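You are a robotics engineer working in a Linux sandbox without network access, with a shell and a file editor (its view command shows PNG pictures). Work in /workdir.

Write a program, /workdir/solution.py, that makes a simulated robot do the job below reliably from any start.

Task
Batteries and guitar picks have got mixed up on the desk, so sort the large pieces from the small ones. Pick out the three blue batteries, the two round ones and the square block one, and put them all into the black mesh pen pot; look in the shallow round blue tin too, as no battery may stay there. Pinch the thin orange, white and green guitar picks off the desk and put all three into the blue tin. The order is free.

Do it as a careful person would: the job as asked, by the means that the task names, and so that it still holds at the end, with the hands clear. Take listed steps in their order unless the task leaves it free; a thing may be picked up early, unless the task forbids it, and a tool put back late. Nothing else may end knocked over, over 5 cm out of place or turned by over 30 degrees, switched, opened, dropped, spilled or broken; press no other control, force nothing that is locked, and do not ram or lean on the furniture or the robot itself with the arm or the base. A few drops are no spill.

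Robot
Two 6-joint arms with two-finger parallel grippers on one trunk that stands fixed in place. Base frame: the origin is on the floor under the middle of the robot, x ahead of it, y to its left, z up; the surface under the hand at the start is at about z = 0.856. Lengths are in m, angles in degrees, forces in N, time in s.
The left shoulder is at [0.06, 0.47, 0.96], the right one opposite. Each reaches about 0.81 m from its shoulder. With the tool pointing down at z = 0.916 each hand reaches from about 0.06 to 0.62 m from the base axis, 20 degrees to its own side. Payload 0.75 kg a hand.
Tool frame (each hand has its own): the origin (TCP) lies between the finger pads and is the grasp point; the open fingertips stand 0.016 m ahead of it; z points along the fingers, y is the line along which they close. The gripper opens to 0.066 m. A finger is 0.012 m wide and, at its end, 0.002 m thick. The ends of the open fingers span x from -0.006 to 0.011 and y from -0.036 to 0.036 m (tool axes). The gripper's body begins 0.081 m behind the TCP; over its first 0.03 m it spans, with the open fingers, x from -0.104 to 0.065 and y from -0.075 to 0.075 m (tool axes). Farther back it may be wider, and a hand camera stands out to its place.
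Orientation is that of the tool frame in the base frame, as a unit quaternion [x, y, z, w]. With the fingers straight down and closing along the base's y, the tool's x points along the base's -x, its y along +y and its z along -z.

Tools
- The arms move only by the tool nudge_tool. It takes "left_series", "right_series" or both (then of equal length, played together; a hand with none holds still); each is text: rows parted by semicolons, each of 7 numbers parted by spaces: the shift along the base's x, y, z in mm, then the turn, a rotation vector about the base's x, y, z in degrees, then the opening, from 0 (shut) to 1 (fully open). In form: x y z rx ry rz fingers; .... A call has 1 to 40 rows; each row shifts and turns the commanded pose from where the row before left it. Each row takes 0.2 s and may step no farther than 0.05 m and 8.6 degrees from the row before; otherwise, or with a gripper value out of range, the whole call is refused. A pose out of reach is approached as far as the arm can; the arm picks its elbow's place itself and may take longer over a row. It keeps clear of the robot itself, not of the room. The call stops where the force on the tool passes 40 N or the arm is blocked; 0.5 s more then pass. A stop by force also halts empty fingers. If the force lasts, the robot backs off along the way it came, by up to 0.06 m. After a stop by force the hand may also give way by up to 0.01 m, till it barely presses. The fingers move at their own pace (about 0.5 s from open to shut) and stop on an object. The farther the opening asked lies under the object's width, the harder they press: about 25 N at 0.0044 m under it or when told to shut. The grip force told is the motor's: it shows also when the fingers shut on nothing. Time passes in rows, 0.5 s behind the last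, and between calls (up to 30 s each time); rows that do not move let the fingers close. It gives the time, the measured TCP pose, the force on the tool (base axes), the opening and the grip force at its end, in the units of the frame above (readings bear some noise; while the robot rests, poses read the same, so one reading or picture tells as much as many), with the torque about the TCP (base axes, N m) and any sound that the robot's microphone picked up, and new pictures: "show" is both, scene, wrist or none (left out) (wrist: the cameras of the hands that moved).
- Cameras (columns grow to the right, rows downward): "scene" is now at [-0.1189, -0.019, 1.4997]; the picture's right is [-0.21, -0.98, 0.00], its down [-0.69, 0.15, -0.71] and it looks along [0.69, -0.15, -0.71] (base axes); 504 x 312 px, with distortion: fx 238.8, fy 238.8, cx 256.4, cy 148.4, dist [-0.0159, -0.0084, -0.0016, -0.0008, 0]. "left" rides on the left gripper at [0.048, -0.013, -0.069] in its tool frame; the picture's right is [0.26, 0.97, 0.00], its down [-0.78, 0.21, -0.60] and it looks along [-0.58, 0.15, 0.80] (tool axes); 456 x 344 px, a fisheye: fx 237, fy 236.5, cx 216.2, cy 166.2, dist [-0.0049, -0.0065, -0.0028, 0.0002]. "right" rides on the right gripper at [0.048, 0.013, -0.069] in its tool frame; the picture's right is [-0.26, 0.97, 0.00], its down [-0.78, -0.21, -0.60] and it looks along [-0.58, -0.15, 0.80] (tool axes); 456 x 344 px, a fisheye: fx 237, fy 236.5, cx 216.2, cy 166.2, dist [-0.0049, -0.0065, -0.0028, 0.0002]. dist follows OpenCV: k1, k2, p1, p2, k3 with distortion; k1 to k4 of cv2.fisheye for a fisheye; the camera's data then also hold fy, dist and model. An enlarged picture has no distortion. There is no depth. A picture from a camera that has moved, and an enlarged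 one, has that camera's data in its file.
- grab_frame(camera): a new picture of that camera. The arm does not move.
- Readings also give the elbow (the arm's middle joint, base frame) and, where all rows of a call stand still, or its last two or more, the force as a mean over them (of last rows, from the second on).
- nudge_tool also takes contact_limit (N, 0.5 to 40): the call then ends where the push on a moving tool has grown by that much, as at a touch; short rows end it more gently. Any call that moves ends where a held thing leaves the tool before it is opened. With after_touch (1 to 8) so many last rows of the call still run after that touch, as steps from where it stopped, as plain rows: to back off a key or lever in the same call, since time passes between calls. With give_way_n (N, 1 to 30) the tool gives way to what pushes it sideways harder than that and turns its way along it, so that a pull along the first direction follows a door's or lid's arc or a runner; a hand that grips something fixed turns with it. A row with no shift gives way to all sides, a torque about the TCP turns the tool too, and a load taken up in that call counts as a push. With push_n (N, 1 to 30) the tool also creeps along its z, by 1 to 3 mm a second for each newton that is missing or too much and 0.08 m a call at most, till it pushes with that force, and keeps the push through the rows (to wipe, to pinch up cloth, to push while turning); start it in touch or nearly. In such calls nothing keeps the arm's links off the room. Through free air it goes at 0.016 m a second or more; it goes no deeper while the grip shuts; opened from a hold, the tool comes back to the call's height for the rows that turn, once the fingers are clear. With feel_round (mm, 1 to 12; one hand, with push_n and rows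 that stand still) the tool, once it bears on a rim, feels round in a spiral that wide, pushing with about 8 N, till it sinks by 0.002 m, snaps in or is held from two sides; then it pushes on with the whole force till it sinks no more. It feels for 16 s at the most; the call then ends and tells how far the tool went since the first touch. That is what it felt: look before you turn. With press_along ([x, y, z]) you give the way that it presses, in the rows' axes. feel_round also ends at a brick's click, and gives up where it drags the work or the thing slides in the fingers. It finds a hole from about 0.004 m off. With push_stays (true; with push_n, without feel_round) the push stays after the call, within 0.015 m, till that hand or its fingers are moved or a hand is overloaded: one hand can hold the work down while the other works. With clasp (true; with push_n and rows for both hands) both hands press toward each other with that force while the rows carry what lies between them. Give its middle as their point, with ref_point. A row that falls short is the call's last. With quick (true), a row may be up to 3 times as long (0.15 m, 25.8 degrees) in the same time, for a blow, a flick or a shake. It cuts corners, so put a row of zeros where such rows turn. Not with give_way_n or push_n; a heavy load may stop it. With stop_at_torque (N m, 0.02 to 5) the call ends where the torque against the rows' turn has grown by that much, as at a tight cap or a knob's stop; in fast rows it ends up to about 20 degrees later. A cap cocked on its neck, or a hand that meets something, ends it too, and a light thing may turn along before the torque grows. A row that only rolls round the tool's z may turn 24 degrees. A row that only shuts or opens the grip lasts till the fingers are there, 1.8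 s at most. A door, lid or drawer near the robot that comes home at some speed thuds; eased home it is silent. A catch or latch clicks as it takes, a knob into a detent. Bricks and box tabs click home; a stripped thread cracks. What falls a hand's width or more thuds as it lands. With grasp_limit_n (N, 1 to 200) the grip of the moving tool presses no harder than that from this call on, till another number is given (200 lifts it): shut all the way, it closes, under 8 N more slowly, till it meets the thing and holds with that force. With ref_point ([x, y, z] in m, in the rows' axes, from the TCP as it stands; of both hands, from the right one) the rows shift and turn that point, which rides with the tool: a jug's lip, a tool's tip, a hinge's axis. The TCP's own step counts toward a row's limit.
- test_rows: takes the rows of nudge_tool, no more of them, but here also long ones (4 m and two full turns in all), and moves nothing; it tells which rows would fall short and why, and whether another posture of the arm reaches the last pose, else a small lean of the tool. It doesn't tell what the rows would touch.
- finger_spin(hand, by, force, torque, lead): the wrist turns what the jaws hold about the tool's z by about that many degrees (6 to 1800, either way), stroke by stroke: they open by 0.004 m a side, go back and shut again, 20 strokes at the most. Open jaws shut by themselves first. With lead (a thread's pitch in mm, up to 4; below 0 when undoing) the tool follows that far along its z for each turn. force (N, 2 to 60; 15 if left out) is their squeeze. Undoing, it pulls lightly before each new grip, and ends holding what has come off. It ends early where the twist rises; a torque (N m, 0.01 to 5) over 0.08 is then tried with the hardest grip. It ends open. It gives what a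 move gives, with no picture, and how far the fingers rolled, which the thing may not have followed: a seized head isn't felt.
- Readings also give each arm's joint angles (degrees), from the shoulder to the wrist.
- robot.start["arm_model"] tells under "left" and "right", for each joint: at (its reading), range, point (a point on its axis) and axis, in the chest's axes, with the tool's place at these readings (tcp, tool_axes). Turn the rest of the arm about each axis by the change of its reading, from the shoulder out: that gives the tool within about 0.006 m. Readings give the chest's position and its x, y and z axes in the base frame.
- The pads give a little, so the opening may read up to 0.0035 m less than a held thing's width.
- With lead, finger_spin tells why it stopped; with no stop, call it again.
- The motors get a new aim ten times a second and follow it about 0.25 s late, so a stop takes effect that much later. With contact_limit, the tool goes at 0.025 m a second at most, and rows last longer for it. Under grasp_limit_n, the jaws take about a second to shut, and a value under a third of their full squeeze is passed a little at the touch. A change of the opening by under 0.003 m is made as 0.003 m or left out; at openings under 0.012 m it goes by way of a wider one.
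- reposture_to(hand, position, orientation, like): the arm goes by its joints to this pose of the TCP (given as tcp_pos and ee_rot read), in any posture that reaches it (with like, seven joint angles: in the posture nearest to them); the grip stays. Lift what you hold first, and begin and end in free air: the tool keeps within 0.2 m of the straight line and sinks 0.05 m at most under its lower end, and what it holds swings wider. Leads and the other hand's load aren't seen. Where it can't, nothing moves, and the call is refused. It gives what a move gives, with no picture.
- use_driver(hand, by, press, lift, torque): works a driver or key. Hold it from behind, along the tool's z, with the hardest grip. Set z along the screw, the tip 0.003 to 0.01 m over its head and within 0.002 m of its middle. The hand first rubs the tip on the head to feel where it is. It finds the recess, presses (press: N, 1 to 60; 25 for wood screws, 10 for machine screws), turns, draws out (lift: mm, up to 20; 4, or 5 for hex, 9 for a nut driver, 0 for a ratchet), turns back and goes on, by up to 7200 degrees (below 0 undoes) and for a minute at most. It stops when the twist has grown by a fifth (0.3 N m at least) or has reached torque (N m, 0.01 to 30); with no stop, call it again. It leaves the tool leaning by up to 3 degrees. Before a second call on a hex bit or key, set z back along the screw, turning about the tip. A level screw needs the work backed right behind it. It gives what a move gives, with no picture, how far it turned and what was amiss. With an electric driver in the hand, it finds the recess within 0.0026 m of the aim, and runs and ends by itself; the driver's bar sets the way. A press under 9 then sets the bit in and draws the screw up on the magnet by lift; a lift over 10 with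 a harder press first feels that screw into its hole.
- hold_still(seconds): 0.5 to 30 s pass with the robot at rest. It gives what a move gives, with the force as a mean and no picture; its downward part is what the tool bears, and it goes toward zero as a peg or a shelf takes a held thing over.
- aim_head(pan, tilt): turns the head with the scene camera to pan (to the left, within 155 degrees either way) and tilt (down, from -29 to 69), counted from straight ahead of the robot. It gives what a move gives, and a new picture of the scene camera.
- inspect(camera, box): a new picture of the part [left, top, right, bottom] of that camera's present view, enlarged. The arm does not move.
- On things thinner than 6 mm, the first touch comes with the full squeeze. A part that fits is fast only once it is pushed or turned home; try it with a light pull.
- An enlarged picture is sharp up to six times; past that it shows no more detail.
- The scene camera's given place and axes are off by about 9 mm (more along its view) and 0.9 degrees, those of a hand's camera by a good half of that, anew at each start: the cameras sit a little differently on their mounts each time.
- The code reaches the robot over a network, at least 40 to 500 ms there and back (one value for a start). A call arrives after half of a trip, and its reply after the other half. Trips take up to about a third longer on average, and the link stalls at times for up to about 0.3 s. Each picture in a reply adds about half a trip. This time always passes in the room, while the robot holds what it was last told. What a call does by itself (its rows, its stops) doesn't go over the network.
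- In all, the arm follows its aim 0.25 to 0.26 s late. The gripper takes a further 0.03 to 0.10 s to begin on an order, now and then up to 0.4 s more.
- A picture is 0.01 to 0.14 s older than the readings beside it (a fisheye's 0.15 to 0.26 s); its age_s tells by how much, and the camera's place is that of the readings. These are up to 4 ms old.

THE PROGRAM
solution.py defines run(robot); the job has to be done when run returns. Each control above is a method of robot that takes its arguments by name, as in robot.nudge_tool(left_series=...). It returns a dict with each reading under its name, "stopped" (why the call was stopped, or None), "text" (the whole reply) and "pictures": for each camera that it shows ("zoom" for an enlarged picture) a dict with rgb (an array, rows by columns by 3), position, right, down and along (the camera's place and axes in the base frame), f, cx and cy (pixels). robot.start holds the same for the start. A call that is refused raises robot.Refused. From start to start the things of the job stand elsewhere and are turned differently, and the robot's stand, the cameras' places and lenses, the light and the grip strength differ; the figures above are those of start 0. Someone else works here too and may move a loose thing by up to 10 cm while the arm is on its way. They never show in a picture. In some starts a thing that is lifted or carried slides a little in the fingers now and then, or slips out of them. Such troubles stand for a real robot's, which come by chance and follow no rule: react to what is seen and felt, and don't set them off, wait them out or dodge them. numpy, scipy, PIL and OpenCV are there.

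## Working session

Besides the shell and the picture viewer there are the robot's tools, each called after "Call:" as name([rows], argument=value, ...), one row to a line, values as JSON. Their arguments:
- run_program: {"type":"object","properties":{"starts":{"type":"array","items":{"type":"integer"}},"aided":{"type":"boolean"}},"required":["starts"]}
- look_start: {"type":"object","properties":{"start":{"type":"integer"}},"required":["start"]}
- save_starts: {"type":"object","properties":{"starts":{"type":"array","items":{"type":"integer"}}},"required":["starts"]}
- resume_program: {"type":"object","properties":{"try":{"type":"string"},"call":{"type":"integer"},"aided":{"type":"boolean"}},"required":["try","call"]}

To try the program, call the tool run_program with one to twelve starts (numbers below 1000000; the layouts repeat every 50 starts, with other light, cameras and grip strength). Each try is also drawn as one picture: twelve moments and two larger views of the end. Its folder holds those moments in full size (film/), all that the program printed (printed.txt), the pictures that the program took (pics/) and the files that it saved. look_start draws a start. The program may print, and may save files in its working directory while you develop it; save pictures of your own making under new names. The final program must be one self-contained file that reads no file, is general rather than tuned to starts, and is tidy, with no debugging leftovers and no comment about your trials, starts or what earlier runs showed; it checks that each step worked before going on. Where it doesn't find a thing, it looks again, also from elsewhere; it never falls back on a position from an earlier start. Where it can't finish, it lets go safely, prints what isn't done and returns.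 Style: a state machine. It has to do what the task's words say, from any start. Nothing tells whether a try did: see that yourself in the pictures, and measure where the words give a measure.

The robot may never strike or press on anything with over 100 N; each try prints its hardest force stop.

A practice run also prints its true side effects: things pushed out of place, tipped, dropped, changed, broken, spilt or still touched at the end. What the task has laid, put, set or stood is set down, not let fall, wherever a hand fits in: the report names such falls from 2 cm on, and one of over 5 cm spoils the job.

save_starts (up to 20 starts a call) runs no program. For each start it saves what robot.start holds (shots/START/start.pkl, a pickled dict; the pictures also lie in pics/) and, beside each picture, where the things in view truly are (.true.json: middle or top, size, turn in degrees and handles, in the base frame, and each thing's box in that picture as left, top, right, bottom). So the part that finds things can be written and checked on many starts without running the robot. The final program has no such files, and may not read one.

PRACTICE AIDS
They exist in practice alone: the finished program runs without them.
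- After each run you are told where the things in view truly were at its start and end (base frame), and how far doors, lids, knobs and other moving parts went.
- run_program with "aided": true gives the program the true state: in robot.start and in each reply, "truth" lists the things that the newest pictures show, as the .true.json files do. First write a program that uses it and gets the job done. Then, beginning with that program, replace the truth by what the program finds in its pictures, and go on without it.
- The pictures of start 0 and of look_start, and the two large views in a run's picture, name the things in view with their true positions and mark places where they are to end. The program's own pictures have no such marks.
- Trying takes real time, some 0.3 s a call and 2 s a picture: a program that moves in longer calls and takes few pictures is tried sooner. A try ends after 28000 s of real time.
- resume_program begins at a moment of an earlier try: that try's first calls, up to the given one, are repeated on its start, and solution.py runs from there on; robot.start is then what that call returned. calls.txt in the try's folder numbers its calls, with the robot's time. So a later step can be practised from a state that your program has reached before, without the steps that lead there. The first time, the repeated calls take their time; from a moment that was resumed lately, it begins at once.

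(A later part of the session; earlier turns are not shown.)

```bash
cd /workdir && ls -la . src dev && wc -l src/*.py && cat src/1_base.py
```

```text
.:
total 116
drwxr-xr-x  9 agent agent  4096 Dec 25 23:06 .
drwxr-xr-x 22 root  root   4096 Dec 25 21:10 ..
drwxr-xr-x  2 agent agent  4096 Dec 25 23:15 dev
drwxr-xr-x  2 agent agent  4096 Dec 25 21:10 pics
drwxr-xr-x 35 agent agent  4096 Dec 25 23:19 runs
drwxr-xr-x 32 agent agent  4096 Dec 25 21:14 shots
-rw-r--r--  1 agent agent 81914 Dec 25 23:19 solution.py
drwxr-xr-x  2 agent agent  4096 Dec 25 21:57 src
drwxr-xr-x  2 agent agent  4096 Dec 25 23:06 src_pinch
drwxr-xr-x  3 agent agent  4096 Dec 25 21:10 start0

dev:
total 14144
drwxr-xr-x 2 agent agent    4096 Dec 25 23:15 .
drwxr-xr-x 9 agent agent    4096 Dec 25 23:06 ..
-rw-r--r-- 1 agent agent    1416 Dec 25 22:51 b2.py
-rw-r--r-- 1 agent agent    2115 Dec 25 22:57 b3.py
-rw-r--r-- 1 agent agent    4758 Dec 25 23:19 b4.py
-rw-r--r-- 1 agent agent    1096 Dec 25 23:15 b5.py
-rw-r--r-- 1 agent agent    2428 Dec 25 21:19 base.py
-rw-r--r-- 1 agent agent    5795 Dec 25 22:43 bench.py
-rwxr-xr-x 1 agent agent     220 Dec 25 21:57 build.sh
-rw-r--r-- 1 agent agent    7092 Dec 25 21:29 core.py
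-rw-r--r-- 1 agent agent    1199 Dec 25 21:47 d1.py
-rw-r--r-- 1 agent agent     921 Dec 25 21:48 d2.py
-rw-r--r-- 1 agent agent     769 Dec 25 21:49 d3.py
-rw-r--r-- 1 agent agent     809 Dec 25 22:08 d4.py
-rw-r--r-- 1 agent agent     473 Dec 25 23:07 d5.py
-rw-r--r-- 1 agent agent    2236 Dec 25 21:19 e1.py
-rw-r--r-- 1 agent agent     507 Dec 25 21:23 e2.py
-rw-r--r-- 1 agent agent    2173 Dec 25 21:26 e3.py
-rw-r--r-- 1 agent agent    1384 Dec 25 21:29 e4.py
-rw-r--r-- 1 agent agent    1912 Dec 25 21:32 e5.py
-rw-r--r-- 1 agent agent    1390 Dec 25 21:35 e6.py
-rw-r--r-- 1 agent agent     647 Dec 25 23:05 k2.py
-rw-r--r-- 1 agent agent     596 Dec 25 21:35 kin.py
-rw-r--r-- 1 agent agent   44464 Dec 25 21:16 lay.png
-rw-r--r-- 1 agent agent    1625 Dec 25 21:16 lay.py
-rw-r--r-- 1 agent agent     466 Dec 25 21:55 lib.py
-rw-r--r-- 1 agent agent     411 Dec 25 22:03 log.py
-rw-r--r-- 1 agent agent     542 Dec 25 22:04 logs.py
-rw-r--r-- 1 agent agent     515 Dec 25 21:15 ls.py
-rw-r--r-- 1 agent agent 3391595 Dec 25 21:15 m1.png
-rw-r--r-- 1 agent agent     390 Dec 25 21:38 m1.py
-rw-r--r-- 1 agent agent 2459989 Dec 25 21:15 m2.png
-rw-r--r-- 1 agent agent     756 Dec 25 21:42 m2.py
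-rw-r--r-- 1 agent agent 2544785 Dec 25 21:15 m3.png
-rw-r--r-- 1 agent agent     702 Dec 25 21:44 m3.py
-rwxr-xr-x 1 agent agent     196 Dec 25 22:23 mkbench.sh
-rw-r--r-- 1 agent agent     408 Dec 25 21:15 mont.py
-rw-r--r-- 1 agent agent     807 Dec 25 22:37 mv.py
-rw-r--r-- 1 agent agent    1455 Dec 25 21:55 p1.py
-rw-r--r-- 1 agent agent     595 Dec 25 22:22 picks.py
-rw-r--r-- 1 agent agent     135 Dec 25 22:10 sub.py
-rw-r--r-- 1 agent agent  861844 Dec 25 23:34 t.png
-rw-r--r-- 1 agent agent    1769 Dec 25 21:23 t1.py
-rw-r--r-- 1 agent agent 2528385 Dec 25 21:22 t2.png
-rw-r--r-- 1 agent agent    2474 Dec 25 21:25 t2.py
-rw-r--r-- 1 agent agent 2432368 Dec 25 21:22 t3.png
-rw-r--r-- 1 agent agent     737 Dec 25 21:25 t3.py
-rw-r--r-- 1 agent agent    1493 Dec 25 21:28 t4.py
-rw-r--r-- 1 agent agent     585 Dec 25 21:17 tile.py
-rw-r--r-- 1 agent agent    8935 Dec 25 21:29 vis.py
-rw-r--r-- 1 agent agent    4085 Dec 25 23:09 wrap.py
-rw-r--r-- 1 agent agent     677 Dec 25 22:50 zooms.py

src:
total 96
drwxr-xr-x 2 agent agent  4096 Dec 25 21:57 .
drwxr-xr-x 9 agent agent  4096 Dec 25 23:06 ..
-rw-r--r-- 1 agent agent 13928 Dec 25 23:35 1_base.py
-rw-r--r-- 1 agent agent 12797 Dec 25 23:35 2_things.py
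-rw-r--r-- 1 agent agent 13773 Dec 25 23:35 3_arm.py
-rw-r--r-- 1 agent agent 16647 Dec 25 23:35 4_plan.py
-rw-r--r-- 1 agent agent 16934 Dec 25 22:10 5_job.py
  305 src/1_base.py
  273 src/2_things.py
  285 src/3_arm.py
  318 src/4_plan.py
  366 src/5_job.py
 1547 total
"""Sort the batteries into the pen pot and the guitar picks into the tin.

The head camera's enlarged pictures are merged into a map of the desk, and the things are found
on it by fitting their outlines. The arms' readings are too far off for such small things, so each
hand finds its true pose by matching the desk's grain in its own camera against the map. A battery
is grasped from above. A pick is too thin for that: it is slid under the fingertips until its point
stands out over the desk's front edge, and is pinched there by its faces. A state machine
(class Job) fetches one thing after the other and checks every step.

Lengths are in metres and angles in radians. A hand's pose is the point between the ends of its
fingertips together with the tool's axes, both in the map's frame.
"""
import math
from collections import Counter
from dataclasses import dataclass, replace
from enum import Enum, auto
from itertools import product
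from typing import Callable, NamedTuple

import cv2
import numpy as np
from scipy.optimize import least_squares
from scipy.spatial.transform import Rotation

DEG = math.pi / 180
DESK = 0.856
UP = np.array([0.0, 0.0, 1.0])


# ---------------------------------------------------------------------------------------------
# Geometry and pictures

def rotation(vector):
    return cv2.Rodrigues(np.asarray(vector, float))[0]


def rotation_vector(matrix):
    return Rotation.from_matrix(matrix).as_rotvec()


def wrapped(angle):
    return (angle + math.pi) % (2 * math.pi) - math.pi


def distance(a, b):
    return float(np.linalg.norm(np.subtract(a, b)))


def blur(image, sigma):
    return cv2.GaussianBlur(image, (0, 0), sigma)


def sample(image, pixels, outside=np.nan):
    """The image's values at an array (rows, columns, 2) of pixel positions."""
    return cv2.remap(image, pixels.astype(np.float32), None, cv2.INTER_LINEAR, borderValue=(outside,) * 3)


class Pose(NamedTuple):
    tip: np.ndarray
    axes: np.ndarray

    def placed(self, points):
        return points @ self.axes.T + self.tip

    def own(self, points):
        return (points - self.tip) @ self.axes


class View:
    """A picture with its camera's pose and lens (pinhole, or fisheye where `bend` is given)."""

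    def __init__(self, rgb, eye, axes, focal, centre, bend=None):
        self.rgb = rgb.astype(np.float32)
        self.eye, self.axes = np.array(eye, float), axes
        self.focal, self.centre, self.bend = np.array(focal), np.array(centre), bend
        self.clear = np.ones(rgb.shape[:2], bool)

    @classmethod
    def of(cls, picture):
        u, _, vt = np.linalg.svd(np.stack([picture["right"], picture["down"], picture["along"]], 1))
        bend = picture["dist"] if picture.get("model") == "fisheye" else None
        return cls(picture["rgb"], picture["position"], u @ vt, (picture["f"], picture.get("fy", picture["f"])),
                   (picture["cx"], picture["cy"]), bend)

    def stretch(self, angle):
        square = angle * angle
        return 1 + square * np.polyval(self.bend[::-1], square)

    def project(self, points):
        ray = (points - self.eye) @ self.axes
        if self.bend is None:
            return ray[..., :2] / np.maximum(ray[..., 2:], 1e-6) * self.focal + self.centre
        side = np.hypot(ray[..., :1], ray[..., 1:2]) + 1e-12
        angle = np.minimum(np.arctan2(side, ray[..., 2:]), 1.5)
        return ray[..., :2] / side * angle * self.stretch(angle) * self.focal + self.centre

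    def bearing(self, pixels):
        """Unit rays through pixels, in the camera's axes."""
        flat = (np.asarray(pixels, float) - self.centre) / self.focal
        radius = np.linalg.norm(flat, axis=-1, keepdims=True) + 1e-12
        angle = np.arctan(radius)
        if self.bend is not None:
            for _ in range(6):
                angle = radius / self.stretch(angle)
        return np.concatenate([flat / radius * np.sin(angle), np.cos(angle)], -1)

    def on_level(self, pixels, z=DESK):
        return meet_level(self.eye, self.bearing(pixels) @ self.axes.T, z)

    def silhouette(self, points, margin):
        """Mask of the pixels that a convex body covers, grown by a margin in pixels."""
        mask = np.zeros(self.clear.shape, np.uint8)
        hull = cv2.convexHull(np.round(self.project(points)).astype(np.int32))
        cv2.fillConvexPoly(mask, hull, 1)
        cv2.polylines(mask, [hull], True, 1, 2 * margin + 1)
        return mask > 0


def meet_level(eye, rays, z=DESK):
    """Where rays from the eye meet a level plane below it."""
    return eye + rays * (z - eye[2]) / np.minimum(rays[..., 2:], -0.02)


class Grid:
    """A raster on the desk; its rows run with x and its columns with y."""

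    def __init__(self, corner, shape, pitch):
        self.corner, self.shape, self.pitch = np.array(corner), shape, pitch

    def place(self, cells):
        xy = self.corner + np.asarray(cells, float)[..., ::-1] * self.pitch
        return np.concatenate([xy, np.full(xy.shape[:-1] + (1,), DESK)], -1)

    def points(self):
        return self.place(np.stack(np.meshgrid(np.arange(self.shape[1]), np.arange(self.shape[0])), -1))

    def view(self, rgb, eye):
        """A picture on this raster, as the view of a camera at the eye that looks straight down."""
        axes = np.array([[0.0, 1, 0], [1, 0, 0], [0, 0, -1]])
        focal = (eye[2] - DESK) / self.pitch
        return View(rgb, eye, axes, (focal, focal), (eye[:2] - self.corner)[::-1] / self.pitch)


# ---------------------------------------------------------------------------------------------
# The map of the desk, and finding a hand's camera on it

def grain(gray, valid):
    """The fine pattern of a picture, freed from light and shadow."""
    weight = valid.astype(np.float32)

    def smooth(image, sigma):
        return blur(image * weight, sigma) / np.maximum(blur(weight, sigma), 1e-3)

    level = np.log(np.where(valid, gray, 0) + 20)
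    detail = (smooth(level, 0.8) - smooth(level, 5)) * weight
    return detail / np.sqrt(smooth(detail ** 2, 10) + 0.012 ** 2)


def peak_offset(before, peak, after):
    return (before - after) / (2 * (before - 2 * peak + after) - 1e-9)


class DeskMap:
    """The desk from above at a millimetre a cell, as the head camera sees it."""

    GRID = Grid((0.24, -0.47), (580, 940), 0.001)
    POINTS = GRID.points()

    def __init__(self, robot):
        self.robot = robot
        self.tilt = np.eye(3)
        self.scene = View.of(robot.aim_head(pan=0, tilt=45)["pictures"]["scene"])
        self.tiles = self.view = self.grain = self.known = None
        self.edge = None        # a frame on the front edge, with x into the desk and y along the edge

    def photograph(self):
        corners = self.scene.project(np.array(list(product((0.255, 0.78), (-0.42, 0.40), (DESK,)))))
        low, high = corners.min(0), corners.max(0)
        size = (high - low) / (3, 2) + 10
        self.tiles = []
        for left, top in product(*(np.linspace(low[k], high[k] - size[k], 3 - k) for k in (0, 1))):
            box = [float(edge) for edge in (left, top, left + size[0], top + size[1])]
            self.tiles.append(View.of(self.robot.inspect(camera="scene", box=box)["pictures"]["zoom"]))
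        self.merge()

    def merge(self):
        total, weights = 0, 0
        eye = self.tiles[0].eye
        for tile in self.tiles:
            pixels = tile.project(eye + (self.POINTS - eye) @ self.tilt)
            inset = np.minimum(pixels, np.array(tile.clear.shape[::-1]) - 1 - pixels).min(-1)
            weight = np.clip(inset - 1, 0, 40).astype(np.float32)
            total, weights = total + sample(tile.rgb, pixels, 0) * weight[..., None], weights + weight
        self.view = self.GRID.view(total / np.maximum(weights, 1e-6)[..., None], eye)
        self.view.clear = weights > 0

    def learn(self):
        """Take the desk's front edge and its grain from the present map."""
        self.find_edge()
        self.known = self.view.clear & (self.edge.own(self.POINTS)[..., 0] > 0.001)
        self.grain = grain(self.view.rgb.mean(2), self.known)

    def hide_band(self, view):
        """Take the white band under the edge out of a view; a white pick does not show against it."""
        for y in np.arange(-0.4, 0.4, 0.04):
            band = np.array(list(product((0,), (y, y + 0.04), (0, -0.02))))
            view.clear &= ~view.silhouette(self.edge.placed(band), 1)

    def find_edge(self):
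        """Find the desk's front edge by the white band under it: first its lower border, then its upper one."""
        gray = np.where(self.view.clear, blur(self.view.rgb.mean(2), 0.6), np.nan)
        xs, ys = np.meshgrid(np.arange(0.245, 0.35, 0.00025), np.linspace(-0.25, 0.35, 150))

        def rises(slope):
            lines = np.stack([xs + slope * ys, ys, np.full_like(xs, DESK)], -1)
            return np.nan_to_num(np.gradient(sample(gray, self.view.project(lines)), axis=1))

        slope = max(np.linspace(-0.06, 0.06, 161), key=lambda slope: np.percentile(rises(slope), 25, axis=0).max())
        first = np.percentile(rises(slope), 25, axis=0).argmax() + 28
        steps = np.median(rises(slope), axis=0)[first:first + 40] ** 2
        weights = np.maximum(steps - steps.max() / 3, 0)
        x = xs[0, first:first + 40] @ weights / weights.sum()
        self.edge = Pose(np.array([x, 0, DESK]), rotation(UP * -math.atan(slope)))

    def match(self, view, search, half, count, least):
        """Pairs of a pixel of a hand's view and the place on the map that has the same grain."""
        centre = (view.eye[:2] + 0.05 * view.axes[:2, 2] - self.GRID.corner) / self.GRID.pitch
        (top, left), (bottom, right) = np.clip([centre - 300, centre + 300], 0, self.GRID.shape).astype(int)
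        points = self.POINTS[top:bottom, left:right]
        pixels = view.project(points)
        gray = sample(np.where(view.clear, blur(view.rgb.mean(2), 0.6), np.nan), pixels)
        footprint = ((points - view.eye) ** 2).sum(2) / (view.eye[2] - DESK) / view.focal[0]
        valid = np.isfinite(gray) & (footprint < 0.0035)
        pattern = grain(gray, valid)
        valid &= self.known[top:bottom, left:right]
        whole = cv2.erode(valid.astype(np.uint8), np.ones((2 * half + 1,) * 2, np.uint8), borderValue=0)
        cells = np.argwhere(whole[::10, ::10]) * 10
        seen, places = [], []
        for row, col in cells[np.linspace(0, len(cells) - 1, min(count, len(cells))).astype(int)]:
            patch = pattern[row - half:row + half + 1, col - half:col + half + 1]
            reach = half + search
            first_row, first_col = max(0, top + row - reach), max(0, left + col - reach)
            window = self.grain[first_row:top + row + reach + 1, first_col:left + col + reach + 1]
            scores = cv2.matchTemplate(window, patch, cv2.TM_CCOEFF_NORMED)
            _, best, _, (u, v) = cv2.minMaxLoc(scores)
            if best > least and 0 < u < scores.shape[1] - 1 and 0 < v < scores.shape[0] - 1:
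                seen.append(pixels[row, col])
                places.append((first_col + half + u + peak_offset(*scores[v, u - 1:u + 2]),
                               first_row + half + v + peak_offset(*scores[v - 1:v + 2, u])))
        return np.reshape(seen, (-1, 2)), self.GRID.place(np.reshape(places, (-1, 2)))

    @staticmethod
    def misfit(view, rays, places, change):
        """How far the rays land from their places once the view is turned and shifted."""
        axes = rotation(change[:3]) @ view.axes
        return (meet_level(view.eye + change[3:], rays @ axes.T) - places)[:, :2]

    def adjust(self, view, pixels, places, tolerance):
        """Move the view so that the pixels fall on their places; returns the errors left."""
        rays = view.bearing(pixels)

        def residuals(change):
            errors = self.misfit(view, rays, places, change).ravel() / tolerance
            return np.concatenate([errors, change[:3] / 0.1, change[3:] / 0.03])

        change = least_squares(residuals, np.zeros(6), loss="cauchy", x_scale=[1, 1, 1, 0.1, 0.1, 0.1]).x
        errors = np.linalg.norm(self.misfit(view, rays, places, change), axis=1)
        view.axes, view.eye = rotation(change[:3]) @ view.axes, view.eye + change[3:]
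        return errors

    def locate(self, view):
        """Correct the pose of a hand's view. Returns the matched pairs, or None if they are too few."""
        before = view.eye, view.axes
        pixels, places = self.match(view, search=45, half=18, count=120, least=0.35)
        if len(pixels) < 8:
            return None
        guess = view.on_level(pixels)
        agree = cv2.findHomography(guess[:, :2] * 1000, places[:, :2] * 1000, cv2.RANSAC, 3.0, maxIters=3000)[1]
        agree = agree.ravel() > 0
        self.adjust(view, pixels[agree], places[agree], 0.004)
        for search in (8, 4):
            pixels, places = self.match(view, search, half=12, count=250, least=0.45)
            good = self.adjust(view, pixels, places, 0.001) < 0.0015
            if good.sum() < 20 or good.mean() < 0.5:
                view.eye, view.axes = before
                return None
        return pixels[good], places[good]

    def level(self, sightings):
        """Find the head camera's error in tilt from located hand views, as (view, pixels, places)."""
        eye = self.view.eye
        rays = [view.bearing(pixels) for view, pixels, _ in sightings]

        def residuals(x):
            tilt = rotation([x[0], x[1], 0])
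            return 1000 * np.concatenate([
                self.misfit(view, ray, meet_level(eye, (places - eye) @ tilt.T), change).ravel()
                for (view, _, places), ray, change in zip(sightings, rays, x[2:].reshape(-1, 6))])

        x = least_squares(residuals, np.zeros(2 + 6 * len(rays)), loss="cauchy", f_scale=0.5, x_scale="jac").x
        self.tilt = rotation([x[0], x[1], 0]) @ self.tilt
        self.merge()
        self.learn()
```

```bash
cd /workdir && cat src/2_things.py
```

```text
# ---------------------------------------------------------------------------------------------
# The things of the job, and finding them in a view

@dataclass(frozen=True, eq=False)
class Shape:
    """One way that a thing can rest, in its own frame, which has its origin under its middle."""

    face: np.ndarray         # corners of the convex part that bears the thing's colour
    body: np.ndarray         # corners of all that it may take up
    half: tuple              # seen from above it fits in this rectangle ...
    radius: float            # ... grown by this radius
    yaws: int = 1            # steps of 15 degrees until it looks the same again
    grips: tuple = ()        # (direction to close along, width there, cost)
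    grip_height: float = 0.0

    @property
    def height(self):
        return self.body[:, 2].max()


def ring(radius, count=32):
    angles = np.linspace(0, 2 * math.pi, count, endpoint=False)
    return radius * np.stack([np.cos(angles), np.sin(angles)], 1)


def prism(outline, *heights):
    return np.array([(x, y, z) for x, y in outline for z in heights])


def cup_shape(foot, rim, height):
    corners = np.vstack([prism(ring(foot), 0), prism(ring(rim), height)])
    return Shape(corners, corners, (0, 0), rim)


def cell_shape():
    """A round battery is known by its blue sleeve; its bare cap may be at either end."""
    def rod(length):
        return prism(ring(0.007, 16) + (0, 0.007), -length / 2, length / 2)[:, [2, 0, 1]]

    return Shape(rod(0.037), rod(0.060), (0.023, 0), 0.007, 12, ((90 * DEG, 0.014, 0),), 0.0035)


def block_shape(length, width, height, grip_height):
    outline = np.array(list(product((-0.5, 0.5), repeat=2))) * (length, width)
    grips = ((90 * DEG, width, 0), (0, length, 0.5 if length < 0.03 else 6))
    return Shape(prism(outline, 0, height), prism(outline * 1.05, 0, height + 0.003),
                 (length / 2, width / 2), 0.001, 12, grips, grip_height)


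def pick_shape(side):
    """A pick on one side (1) or the other (-1), with its point along x."""
    radii = np.array([17.5, 13.9, 11.2, 9.8, 9.3, 9.4, 10.4, 12.3, 15.0, 15.3, 13.8, 12.3,
                      11.6, 12.0, 12.7, 13.1, 13.3, 12.8, 11.9, 11.0, 10.6, 11.0, 12.1, 14.7]) / 1000
    corners = prism(ring(1, 24) * radii[:, None] * (1, side), 0, 0.0012)
    return Shape(corners, corners, (0, 0), 0.015, 24)


@dataclass(frozen=True, eq=False)
class Kind:
    name: str
    shapes: tuple
    colour: Callable         # a measure made of red, green and blue ...
    level: float             # ... that is over this on the thing
    step: float              # ... and lower by this much or more around it
    spot: tuple              # size and height of the patch that stands out most
    slack: float             # how far that patch may be off the thing's middle
    least: float             # the score that counts as found
    plain: bool = False      # it has one even colour
    count: int = 1


def darkness(red, green, blue):
    return -np.log(red + green + blue + 40)


def tealness(red, green, blue):
    return (green + blue - 2 * red) / (green + blue + 30)


def blueness(red, green, blue):
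    """High on the batteries' blue, but not on the tin's, which is greener."""
    return (blue - np.maximum(red, green) - 0.5 * np.abs(green - red)) / (np.maximum(blue, red) + 25)


def pick_kind(name, colour, level, step):
    return Kind(name + " pick", (pick_shape(-1), pick_shape(1)), colour, level, step, (0.004, 0), 0.006, 0.7, True)


POT = Kind("pen pot", (cup_shape(0.0395, 0.041, 0.0995),), darkness, -6.0, 0.3, (0.016, 0), 0.01, 0.55)
TIN = Kind("tin", (cup_shape(0.040, 0.040, 0.022),), tealness, 0.2, 0.25, (0.02, 0.011), 0.01, 0.6)
CELL = Kind("round battery", (cell_shape(),), blueness, 0.08, 0.15, (0.007, 0.007), 0.014, 0.6, count=2)
BLOCK = Kind("block battery", (block_shape(0.026, 0.017, 0.045, 0.028), block_shape(0.045, 0.026, 0.017, 0.005),
                               block_shape(0.045, 0.017, 0.026, 0.008)),
             blueness, 0.1, 0.15, (0.011, 0.018), 0.02, 0.7)
BATTERIES = (CELL, BLOCK)
PICKS = (pick_kind("orange", lambda red, green, blue: 0.7 * red + 0.3 * green - blue, 50, 35),
         pick_kind("green", lambda red, green, blue: green - np.maximum(red, blue), 30, 40),
         pick_kind("white", lambda red, green, blue: np.minimum(blue, red + 15), 80, 16))
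WALL = {POT: 0.005, TIN: 0.002}
TIN_FLOOR = DESK + 0.004


@dataclass(frozen=True, eq=False)
class Thing:
    kind: Kind
    shape: Shape
    place: np.ndarray        # under its middle
    yaw: float = 0.0
    score: float = 0.0

    def placed(self, points):
        return points @ rotation(UP * self.yaw).T + self.place

    def body(self):
        return self.placed(self.shape.body)

    def apart(self, other):
        return distance(self.place[:2], other.place[:2])

    def inside(self, cup):
        return cup is not None and self.apart(cup) < cup.shape.radius


def best_of(things):
    return max(things, key=lambda thing: thing.score, default=None)


class Finder:
    """Fits things of one kind to a view by the step in colour along their outline."""

    SEED_PITCH = 0.002
    SEED_POINTS = Grid((0.27, -0.45), (235, 440), SEED_PITCH).points()

    def __init__(self, view, kind, pot=None, tin=None, shaded=False):
        self.view, self.kind, self.tin = view, kind, tin
        self.level = kind.level - shaded * kind.step
        self.colour = blur(kind.colour(*cv2.split(view.rgb)), 0.6)
        self.colour[~view.clear] = np.nan
        self.image = self.colour.copy()
        if pot is not None and kind is not POT:
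            self.image[view.silhouette(pot.body(), 1)] = np.nan

    def probes(self, thing):
        """Pixels on three rings (well inside, inside and outside the outline), and pixels per metre."""
        hull = cv2.convexHull(self.view.project(thing.placed(thing.shape.face)).astype(np.float32))[:, 0]
        sides = np.roll(hull, -1, 0) - hull
        lengths = np.hypot(*sides.T) + 1e-6
        ends = np.cumsum(lengths)
        stops = (np.arange(48) + 0.5) / 48 * ends[-1]
        side = np.searchsorted(ends, stops)
        along = sides[side] / lengths[side, None]
        edge = hull[side] + along * (stops - ends[side] + lengths[side])[:, None]
        depth = self.view.eye - thing.place
        scale = self.view.focal[0] / (depth[2] if self.view.bend is None else np.linalg.norm(depth))
        outward = along[:, ::-1] * (1, -1) * max(1.4, 0.0012 * scale)
        return np.concatenate([edge - 2.5 * outward, edge - outward, edge + outward]), scale

    def rate(self, probes):
        """For each row of probes: near 1 on the thing, near 0 elsewhere or where most of it is hidden."""
        kind = self.kind
        deep, inside, outside = np.split(sample(self.image, probes), 3, axis=1)
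        marks = np.tanh((inside - outside - 1.5 * kind.plain * np.abs(inside - deep)) / kind.step)
        seen = np.maximum(np.isfinite(marks).sum(1), 20)
        return np.nansum(marks, 1) / seen * np.minimum(2 * (deep > self.level).sum(1) / seen, 1)

    def rated(self, thing):
        return replace(thing, score=float(self.rate(self.probes(thing)[0][None])[0]))

    def in_sight(self, thing):
        """The share of the thing's outline that the view can show."""
        return np.isfinite(sample(self.image, self.probes(thing)[0][None])).mean()

    def moved(self, thing, xy, yaw):
        in_tin = self.tin is not None and self.kind not in WALL and distance(xy, self.tin.place[:2]) < 0.036
        return replace(thing, place=np.append(xy, TIN_FLOOR if in_tin else DESK), yaw=yaw)

    def slide(self, thing, slack):
        """The best place within the slack, without turning the thing."""
        probes, scale = self.probes(thing)
        steps = np.arange(-slack, slack + 1e-6, 0.001 if thing.shape.yaws == 1 else 0.002) * scale
        shifts = np.stack(np.meshgrid(steps, steps), -1).reshape(-1, 1, 2)
        scores = self.rate(probes + shifts)
        middle = thing.place + UP * thing.shape.height / 2
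        place = self.view.on_level(self.view.project(middle) + shifts[scores.argmax(), 0], middle[2])
        return replace(self.moved(thing, place[:2], thing.yaw), score=scores.max())

    def polish(self, thing):
        best = self.rated(thing)
        moves = np.concatenate([np.eye(3), -np.eye(3)]) * (1, 1, 60)
        for step in (0.002, 0.001, 0.0005, 0.00025):
            for _ in range(6):
                better = best_of(self.rated(self.moved(best, best.place[:2] + move[:2], best.yaw + move[2]))
                                 for move in moves * step if best.shape.yaws > 1 or not move[2])
                if better.score <= best.score:
                    break
                best = better
        return best

    def refit(self, thing):
        """The thing again, close to where it is taken to be."""
        return best_of([self.polish(thing), self.polish(self.slide(thing, 0.008))])

    def fits_at(self, xy):
        """For each shape of the kind, the best fit about a place."""
        fits = []
        for shape in self.kind.shapes:
            offsets = list(product((-0.016, 0, 0.016), repeat=2)) if shape.yaws == 1 else [(0, 0)]
            rough = [self.slide(self.moved(Thing(self.kind, shape, None), np.add(xy, offset), k * 15 * DEG),
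                                self.kind.slack) for offset in offsets for k in range(shape.yaws)]
            rough.sort(key=lambda fit: -fit.score)
            fits.append(best_of(map(self.polish, rough[:6 if shape.yaws == 1 else 2])))
        return fits

    def seeds(self):
        """The places where the kind's colour stands out most."""
        view, kind, points = self.view, self.kind, self.SEED_POINTS
        plan = sample(self.image, view.project(points))
        valid = np.isfinite(plan) & (np.linalg.norm(points - view.eye, axis=2) < 3 * (view.eye[2] - DESK))
        plan = np.where(valid, np.maximum(plan, kind.level), np.float32(kind.level))
        sigma = kind.spot[0] / self.SEED_PITCH
        mean, around = blur(plan, sigma), blur(plan, 3 * sigma)
        if kind.plain:
            stands_out = mean - 0.4 * around - 2 * np.sqrt(np.maximum(blur(plan ** 2, sigma) - mean ** 2, 0))
        else:
            stands_out = mean - around
        peaks = stands_out == cv2.dilate(stands_out, np.ones((int(4 * sigma) | 1,) * 2))
        peaks &= valid & (mean > kind.level + 0.03 * kind.step)
        best = points[peaks][np.argsort(-stands_out[peaks])[:10]]
        return meet_level(view.eye, best - view.eye, DESK + kind.spot[1])[:, :2]

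    def is_cable(self, thing):
        """Whether a fit lies on a blue cable or its plug: little of it is blue, or a thin line runs on."""
        covered = self.image[self.view.silhouette(thing.placed(thing.shape.face), 0)]
        if (covered > self.kind.level).sum() < 0.3 * covered.size:
            return True
        for end in (-1, 1):
            along, across = np.meshgrid(np.linspace(0.026, 0.046, 11), np.linspace(-0.01, 0.01, 21))
            points = thing.placed(np.stack([end * along, across, np.full_like(along, 0.004)], -1))
            widths = (sample(self.colour, self.view.project(points)) > self.kind.level).sum(0)
            if thing.kind is CELL and ((widths > 0) & (widths < 11)).mean() > 0.7:
                return True
        return False

    def search(self):
        """All good fits of the kind in the view."""
        fits = [fit for xy in self.seeds() for fit in self.fits_at(xy) if fit.score > self.kind.least]
        return [fit for fit in fits if not (self.kind in BATTERIES and self.is_cable(fit))]


def steadied(cell, fit):
    """A round battery's place after a new fit; a hand sees it end on, so the fit says little along it."""
    axes = rotation(UP * cell.yaw)
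    shift = (fit.place - cell.place) @ axes
    if abs(shift[0]) > 0.016 or abs(shift[1]) > 0.004:
        return fit
    return replace(fit, place=cell.place + axes @ (shift * (0.1, 0.5, 1)), yaw=0.7 * cell.yaw + 0.3 * fit.yaw)


def find_loose_things(view, kinds, pot, tin):
    """The batteries and picks of these kinds that a view shows outside the pot, each spot taken once."""
    def merit(fit):
        return fit.score + 0.12 * (fit.shape is BLOCK.shapes[0])

    found = []
    for fit in sorted((fit for kind in kinds for fit in Finder(view, kind, pot, tin).search()), key=merit)[::-1]:
        middle = np.round(view.project(fit.body().mean(0))).astype(int)
        column, row = np.clip(middle, 0, np.array(view.clear.shape[::-1]) - 1)
        taken = any(view.silhouette(other.placed(other.shape.face), 2)[row, column] for other in found)
        if not taken and not fit.inside(pot) and sum(other.kind is fit.kind for other in found) < fit.kind.count:
            found.append(fit)
    return found
```

```bash
cd /workdir && cat src/3_arm.py
```

```text
# ---------------------------------------------------------------------------------------------
# The gripper's shape, and finding its camera's place on it

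TIP = np.array([0.001, 0.0, 0.016])     # the fingertips' ends, from the tool's origin
FULL_OPENING = 0.066
DOWN = np.diag([-1.0, 1.0, -1.0])


def tool_axes(heading, lean=0.0, roll=0.0, spin=0.0):
    """Fingers that point down, leaning out along the heading and rolled to its left.

    They close across the heading unless they are spun about themselves.
    """
    return rotation(UP * heading) @ rotation([roll, 0, 0]) @ rotation([0, -lean, 0]) @ rotation(UP * spin) @ DOWN


def finger_points(opening, side):
    back = np.linspace(0, 0.09, 16)
    half = np.interp(back, (0, 0.051, 0.073, 0.082), (0.005, 0.0205, 0.029, 0.026))
    inner = opening / 2 + 0.085 * back
    outer = opening / 2 + np.interp(back, (0, 0.055, 0.09), (0.0015, 0.0245, 0.028))
    return np.concatenate([np.stack([k * half, side * y, -back], 1) for k in (-1, 0, 1) for y in (inner, outer)])


def both_fingers(opening):
    return np.concatenate([finger_points(opening, -1), finger_points(opening, 1)])


def plate(x_range, y_half, back):
    return prism(product(np.linspace(*x_range, 5), np.linspace(-y_half, y_half, 7)), -back)


HOUSING = np.concatenate([plate((-0.035, 0.035), 0.075, 0.091), plate((0.035, 0.068), 0.03, 0.082),
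                          plate((-0.104, -0.035), 0.045, 0.097), prism(ring(0.045, 12), -0.14, -0.18, -0.216)])


def fingertip_outline(opening, side):
    """Points and tangents of a fingertip's outline as the hand's camera sees it."""
    outer = np.array([0.005, side * (opening / 2 + 0.00145), 0])
    near = np.array([0.005, side * opening / 2, 0])
    far = np.array([-0.0049, side * (opening / 2 - 0.0001), -0.00045])
    chain = [outer + (0.0037, side * 0.0062, -0.016), outer, near, far, far + (-0.0054, side * 0.0016, -0.016)]
    points, tangents = [], []
    for start, end, count in zip(chain, chain[1:], (14, 2, 12, 12)):
        points.append(start + (np.arange(count)[:, None] + 0.5) / count * (end - start))
        tangents.append(np.tile((end - start) / distance(start, end), (count, 1)))
    return np.concatenate(points), np.concatenate(tangents)


def fit_fingertips(view, opening):
    """Correct a view's pose, given in the hand's frame, by the dark fingertips. Tells whether they fit."""
    gray = view.rgb.mean(2)
    level = np.log(blur(gray, 0.7) + 15)
    zoom = view.focal[0] / 237

    def outline(side):
        points, tangents = fingertip_outline(opening, side)
        pixels = view.project(points)
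        normals = (view.project(points + 1e-4 * tangents) - pixels)[:, ::-1] * (1, -1)
        normals *= np.sign(((pixels - pixels.mean(0)) * normals).sum()) / np.hypot(*normals.T)[:, None]
        return points, pixels, normals

    def solve(errors):
        eye, axes = view.eye, view.axes

        def residuals(x):
            view.eye, view.axes = eye + x[:3], rotation([x[3], 0, x[4]]) @ axes
            return np.concatenate([errors(), x[3:] / 0.002])

        return residuals(least_squares(residuals, np.zeros(5), loss="soft_l1", x_scale=0.01).x)[:-2]

    for reach in (int(34 * zoom), int(6 * zoom)):
        ends, seen = [], []
        for points, pixels, normals in map(outline, (-1, 1)):
            size = (2 * reach + 1,) * 2
            scores = sum(np.tanh((cv2.getRectSubPix(level, size, tuple(pixel + step))
                                  - cv2.getRectSubPix(level, size, tuple(pixel - step))) / 0.7)
                         for pixel, step in zip(pixels, 1.5 * zoom * normals))
            ends.append(points[14:16].mean(0))
            seen.append(pixels[14:16].mean(0) + cv2.minMaxLoc(scores)[3] - reach)
        solve(lambda: 0.2 * (view.project(np.array(ends)) - seen).ravel())
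    steps = np.arange(-12, 13) * 0.25 * math.sqrt(zoom)
    for _ in range(2):
        points, pixels, normals = map(np.concatenate, zip(outline(-1), outline(1)))
        rises = np.maximum(np.diff(sample(gray, pixels[:, None] + steps[:, None] * normals[:, None], 0)), 0)
        edges = (rises ** 2 @ (steps[1:] + steps[:-1]) / 2) / ((rises ** 2).sum(1) + 1e-6)
        sharp = rises.sum(1) > 25
        if sharp.mean() < 0.7:
            return False
        misses = solve(lambda: 3 * (((view.project(points) - pixels) * normals).sum(1) - edges)[sharp]) / 3
    return np.sqrt(np.mean(misses ** 2)) < 0.4 * zoom


# ---------------------------------------------------------------------------------------------
# An arm

UPPER_ARM, FOREARM, HAND = 0.3059, 0.300, 0.200
WRIST_TO_TOOL = np.array([[0.0, 0, 1], [0, 1, 0], [-1, 0, 0]])
JOINT_PLAY = np.array([0.1, 0.8, 0.4, 0.15, 0.15, 0.15]) * DEG     # by which friction holds a joint back


class Trouble(Exception):
    """A step did not go as it should."""


def forearm_axes(joints):
    return rotation(UP * joints[0]) @ rotation([0, joints[2] - joints[1], 0])


def with_wrist(joints, axes):
    """The waist, shoulder and elbow angles given, followed by the wrist angles that give these tool axes."""
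    m = forearm_axes(joints).T @ axes @ WRIST_TO_TOOL.T
    return np.array([*joints[:3], math.atan2(m[1, 0], -m[2, 0]), math.acos(np.clip(m[0, 0], -1, 1)),
                     math.atan2(m[0, 1], m[0, 2])])


def eased(count):
    steps = np.arange(1, count + 1) / count
    return steps * steps * (3 - 2 * steps)


class Arm:
    def __init__(self, robot, side, desk):
        self.robot, self.side, self.desk = robot, side, desk
        self.sign = 1 if side == "left" else -1
        self.shoulder = np.array([0.06, 0.47 * self.sign, 0.96])
        self.reply = robot.start
        self.spin = self.sign * 90 * DEG                    # for a pinch by the faces, with the camera high
        self.grip = 1.0
        self.play = np.zeros(6)                             # from -1 to 1: the way each joint last went
        self.shift, self.turn = np.zeros(3), np.eye(3)      # from the pose as read to the true one
        self.load = None                                    # corners of the held thing, in the hand's frame
        self.pairs = None                                   # grain matches of the latest view
        view, read = View.of(robot.start["pictures"][side]), self.read()
        self.camera = Pose(read.own(view.eye), read.axes.T @ view.axes)

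    def read(self):
        axes = Rotation.from_quat(self.reply[self.side + "_ee_rot"]).as_matrix()
        return Pose(self.reply[self.side + "_tcp_pos"] + axes @ TIP, axes)

    def pose(self):
        return self.corrected(self.read())

    def corrected(self, read):
        return Pose(read.tip + self.shift, self.turn @ read.axes)

    @property
    def opening(self):
        return self.reply[self.side + "_gripper_width"]

    def heading_to(self, place):
        return math.atan2(place[1] - self.shoulder[1], place[0] - self.shoulder[0])

    def wrist(self, pose):
        """The wrist's centre, from the shoulder."""
        return pose.tip - self.shift - self.turn.T @ pose.axes @ (TIP + UP * HAND) - self.shoulder

    def stretch(self, pose):
        return float(np.linalg.norm(self.wrist(pose)))

    def joints(self, pose):
        x, y, z = self.wrist(pose)
        span = min(math.hypot(x, y, z), 0.595)
        rise = math.acos((UPPER_ARM ** 2 + span ** 2 - FOREARM ** 2) / (2 * UPPER_ARM * span))
        bend = math.acos((span ** 2 - UPPER_ARM ** 2 - FOREARM ** 2) / (2 * UPPER_ARM * FOREARM))
        return with_wrist([math.atan2(y, x), math.atan2(z, math.hypot(x, y)) + rise, bend], self.turn.T @ pose.axes)

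    def tool(self, joints):
        """The tool's origin and axes, as they would be read at these joint angles."""
        forearm = forearm_axes(joints)
        axes = (forearm @ rotation([joints[3], 0, 0]) @ rotation([0, joints[4], 0]) @ rotation([joints[5], 0, 0])
                @ WRIST_TO_TOOL)
        elbow = rotation(UP * joints[0]) @ [UPPER_ARM * math.cos(joints[1]), 0, UPPER_ARM * math.sin(joints[1])]
        return self.shoulder + elbow + FOREARM * forearm[:, 0] + HAND * axes[:, 2], axes

    def pose_at(self, joints):
        origin, axes = self.tool(joints)
        return self.corrected(Pose(origin + axes @ TIP, axes))

    def lifted(self, joints, rise, fold=0.0):
        """These angles with the arm raised at the shoulder and drawn in at the elbow, the tool turned as before."""
        return with_wrist(joints[:3] + (0, rise + fold / 2, fold), self.tool(joints)[1])

    def play_rows(self, rows, look):
        """Send rows of shifts and turns; with look, returns the located view at their end."""
        rows = list(rows) + [np.zeros(6)] * (2 if look else 1)
        for first in range(0, len(rows), 40):
            series = ";".join(" ".join("%.3f" % value for value in (*row[:3] * 1000, *row[3:] / DEG, self.grip))
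                              for row in rows[first:first + 40])
            show = "wrist" if look and first + 40 >= len(rows) else "none"
            before = self.opening
            self.reply = self.robot.nudge_tool(**{self.side + "_series": series}, show=show)
            stopped = self.reply["stopped"] or ""
            if stopped:
                self.play[:] = 0
            if self.load is not None and ("left the tool" in stopped or self.opening < min(before - 0.005, 0.008)):
                self.load = None
                raise Trouble("the %s hand has lost its load" % self.side)
            if stopped:
                raise Trouble("the %s arm was %s" % (self.side, stopped))
        return self.locate(self.reply["pictures"][self.side]) if look else None

    def follow(self, path, look=False):
        """Go through joint angles, a row each, leading every joint by its play in the way that it goes."""
        here = self.joints(self.pose())
        origin, axes = self.tool(here + self.play * JOINT_PLAY)
        rows = []
        for joints in path:
            self.play = np.clip(self.play + (joints - here) / (0.04 * DEG), -1, 1)
            next_origin, next_axes = self.tool(joints + self.play * JOINT_PLAY)
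            shift, turn = next_origin - origin, rotation_vector(next_axes @ axes.T)
            parts = 1 + int(max(np.linalg.norm(shift) / 0.048, np.linalg.norm(turn) / (8.4 * DEG)))
            rows += [np.concatenate([shift, turn]) / parts] * parts
            here, origin, axes = joints, next_origin, next_axes
        return self.play_rows(rows, look)

    def swing(self, stops, look=False):
        """Go by the joints through these angles, easing in and out of each."""
        here, path = self.joints(self.pose()), []
        for stop in stops:
            start, end = self.pose_at(here), self.pose_at(stop)
            count = 2 + int(max(distance(start.tip, end.tip) / 0.026, np.abs(stop - here).max() / (5.5 * DEG)))
            path += [here + share * (stop - here) for share in eased(count)]
            here = stop
        return self.follow(path, look)

    def glide(self, *poses, look=False, pace=0.008):
        """Go slowly and straight from pose to pose."""
        path = []
        for (tip, axes), goal in zip((self.pose(), *poses), poses):
            turn = rotation_vector(goal.axes @ axes.T)
            count = 2 + int(max(distance(tip, goal.tip) / pace, np.linalg.norm(turn) / (3 * DEG)))
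            path += [self.joints(Pose(tip + share * (goal.tip - tip), rotation(share * turn) @ axes))
                     for share in eased(count)]
        return self.follow(path, look)

    def settle(self, goal, tolerance):
        """Glide to a pose, and again while the readings fall short of it. Returns the distance left."""
        for _ in range(3):
            self.glide(goal)
            if distance(self.pose().tip, goal.tip) < tolerance:
                break
        return distance(self.pose().tip, goal.tip)

    def set_opening(self, opening):
        """The opening that the fingers take with the next move."""
        self.grip = float(np.clip(opening / FULL_OPENING, 0, 1))

    def work_fingers(self, opening):
        self.set_opening(opening)
        self.play_rows([np.zeros(6)] * 3, look=False)

    def locate(self, picture):
        """Turn a picture of the hand's camera into a view on the map, and correct the hand's pose by it."""
        view, pose, read = View.of(picture), self.pose(), self.read()
        view.eye, view.axes = pose.placed(self.camera.tip), pose.axes @ self.camera.axes
        rows, columns = np.indices(view.clear.shape)
        view.clear = np.hypot(columns - view.centre[0], rows - view.centre[1]) < 230
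        for part in (finger_points(self.opening, -1), finger_points(self.opening, 1), self.load):
            if part is not None:
                view.clear &= ~view.silhouette(pose.placed(part), 8)
        self.pairs = self.desk.locate(view)
        if self.pairs is not None:
            axes = view.axes @ self.camera.axes.T
            self.shift, self.turn = view.eye - axes @ self.camera.tip - read.tip, axes @ read.axes.T
        self.desk.hide_band(view)
        return view

    def look(self):
        return self.locate(self.robot.grab_frame(camera=self.side)["pictures"][self.side])

    def calibrate(self):
        """Find where the camera sits on the hand, from the open fingertips against the desk."""
        view = View.of(self.robot.start["pictures"][self.side])
        view.eye, view.axes = self.camera
        middle = view.project(np.array([0, 0, -0.003]))
        box = [float(edge) for edge in (*middle - 120, *middle + 120)]
        view = View.of(self.robot.inspect(camera=self.side, box=box)["pictures"]["zoom"])
        view.eye, view.axes = self.camera
        fits = fit_fingertips(view, self.opening)
        if fits:
            self.camera = Pose(view.eye, view.axes)
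        return fits
```

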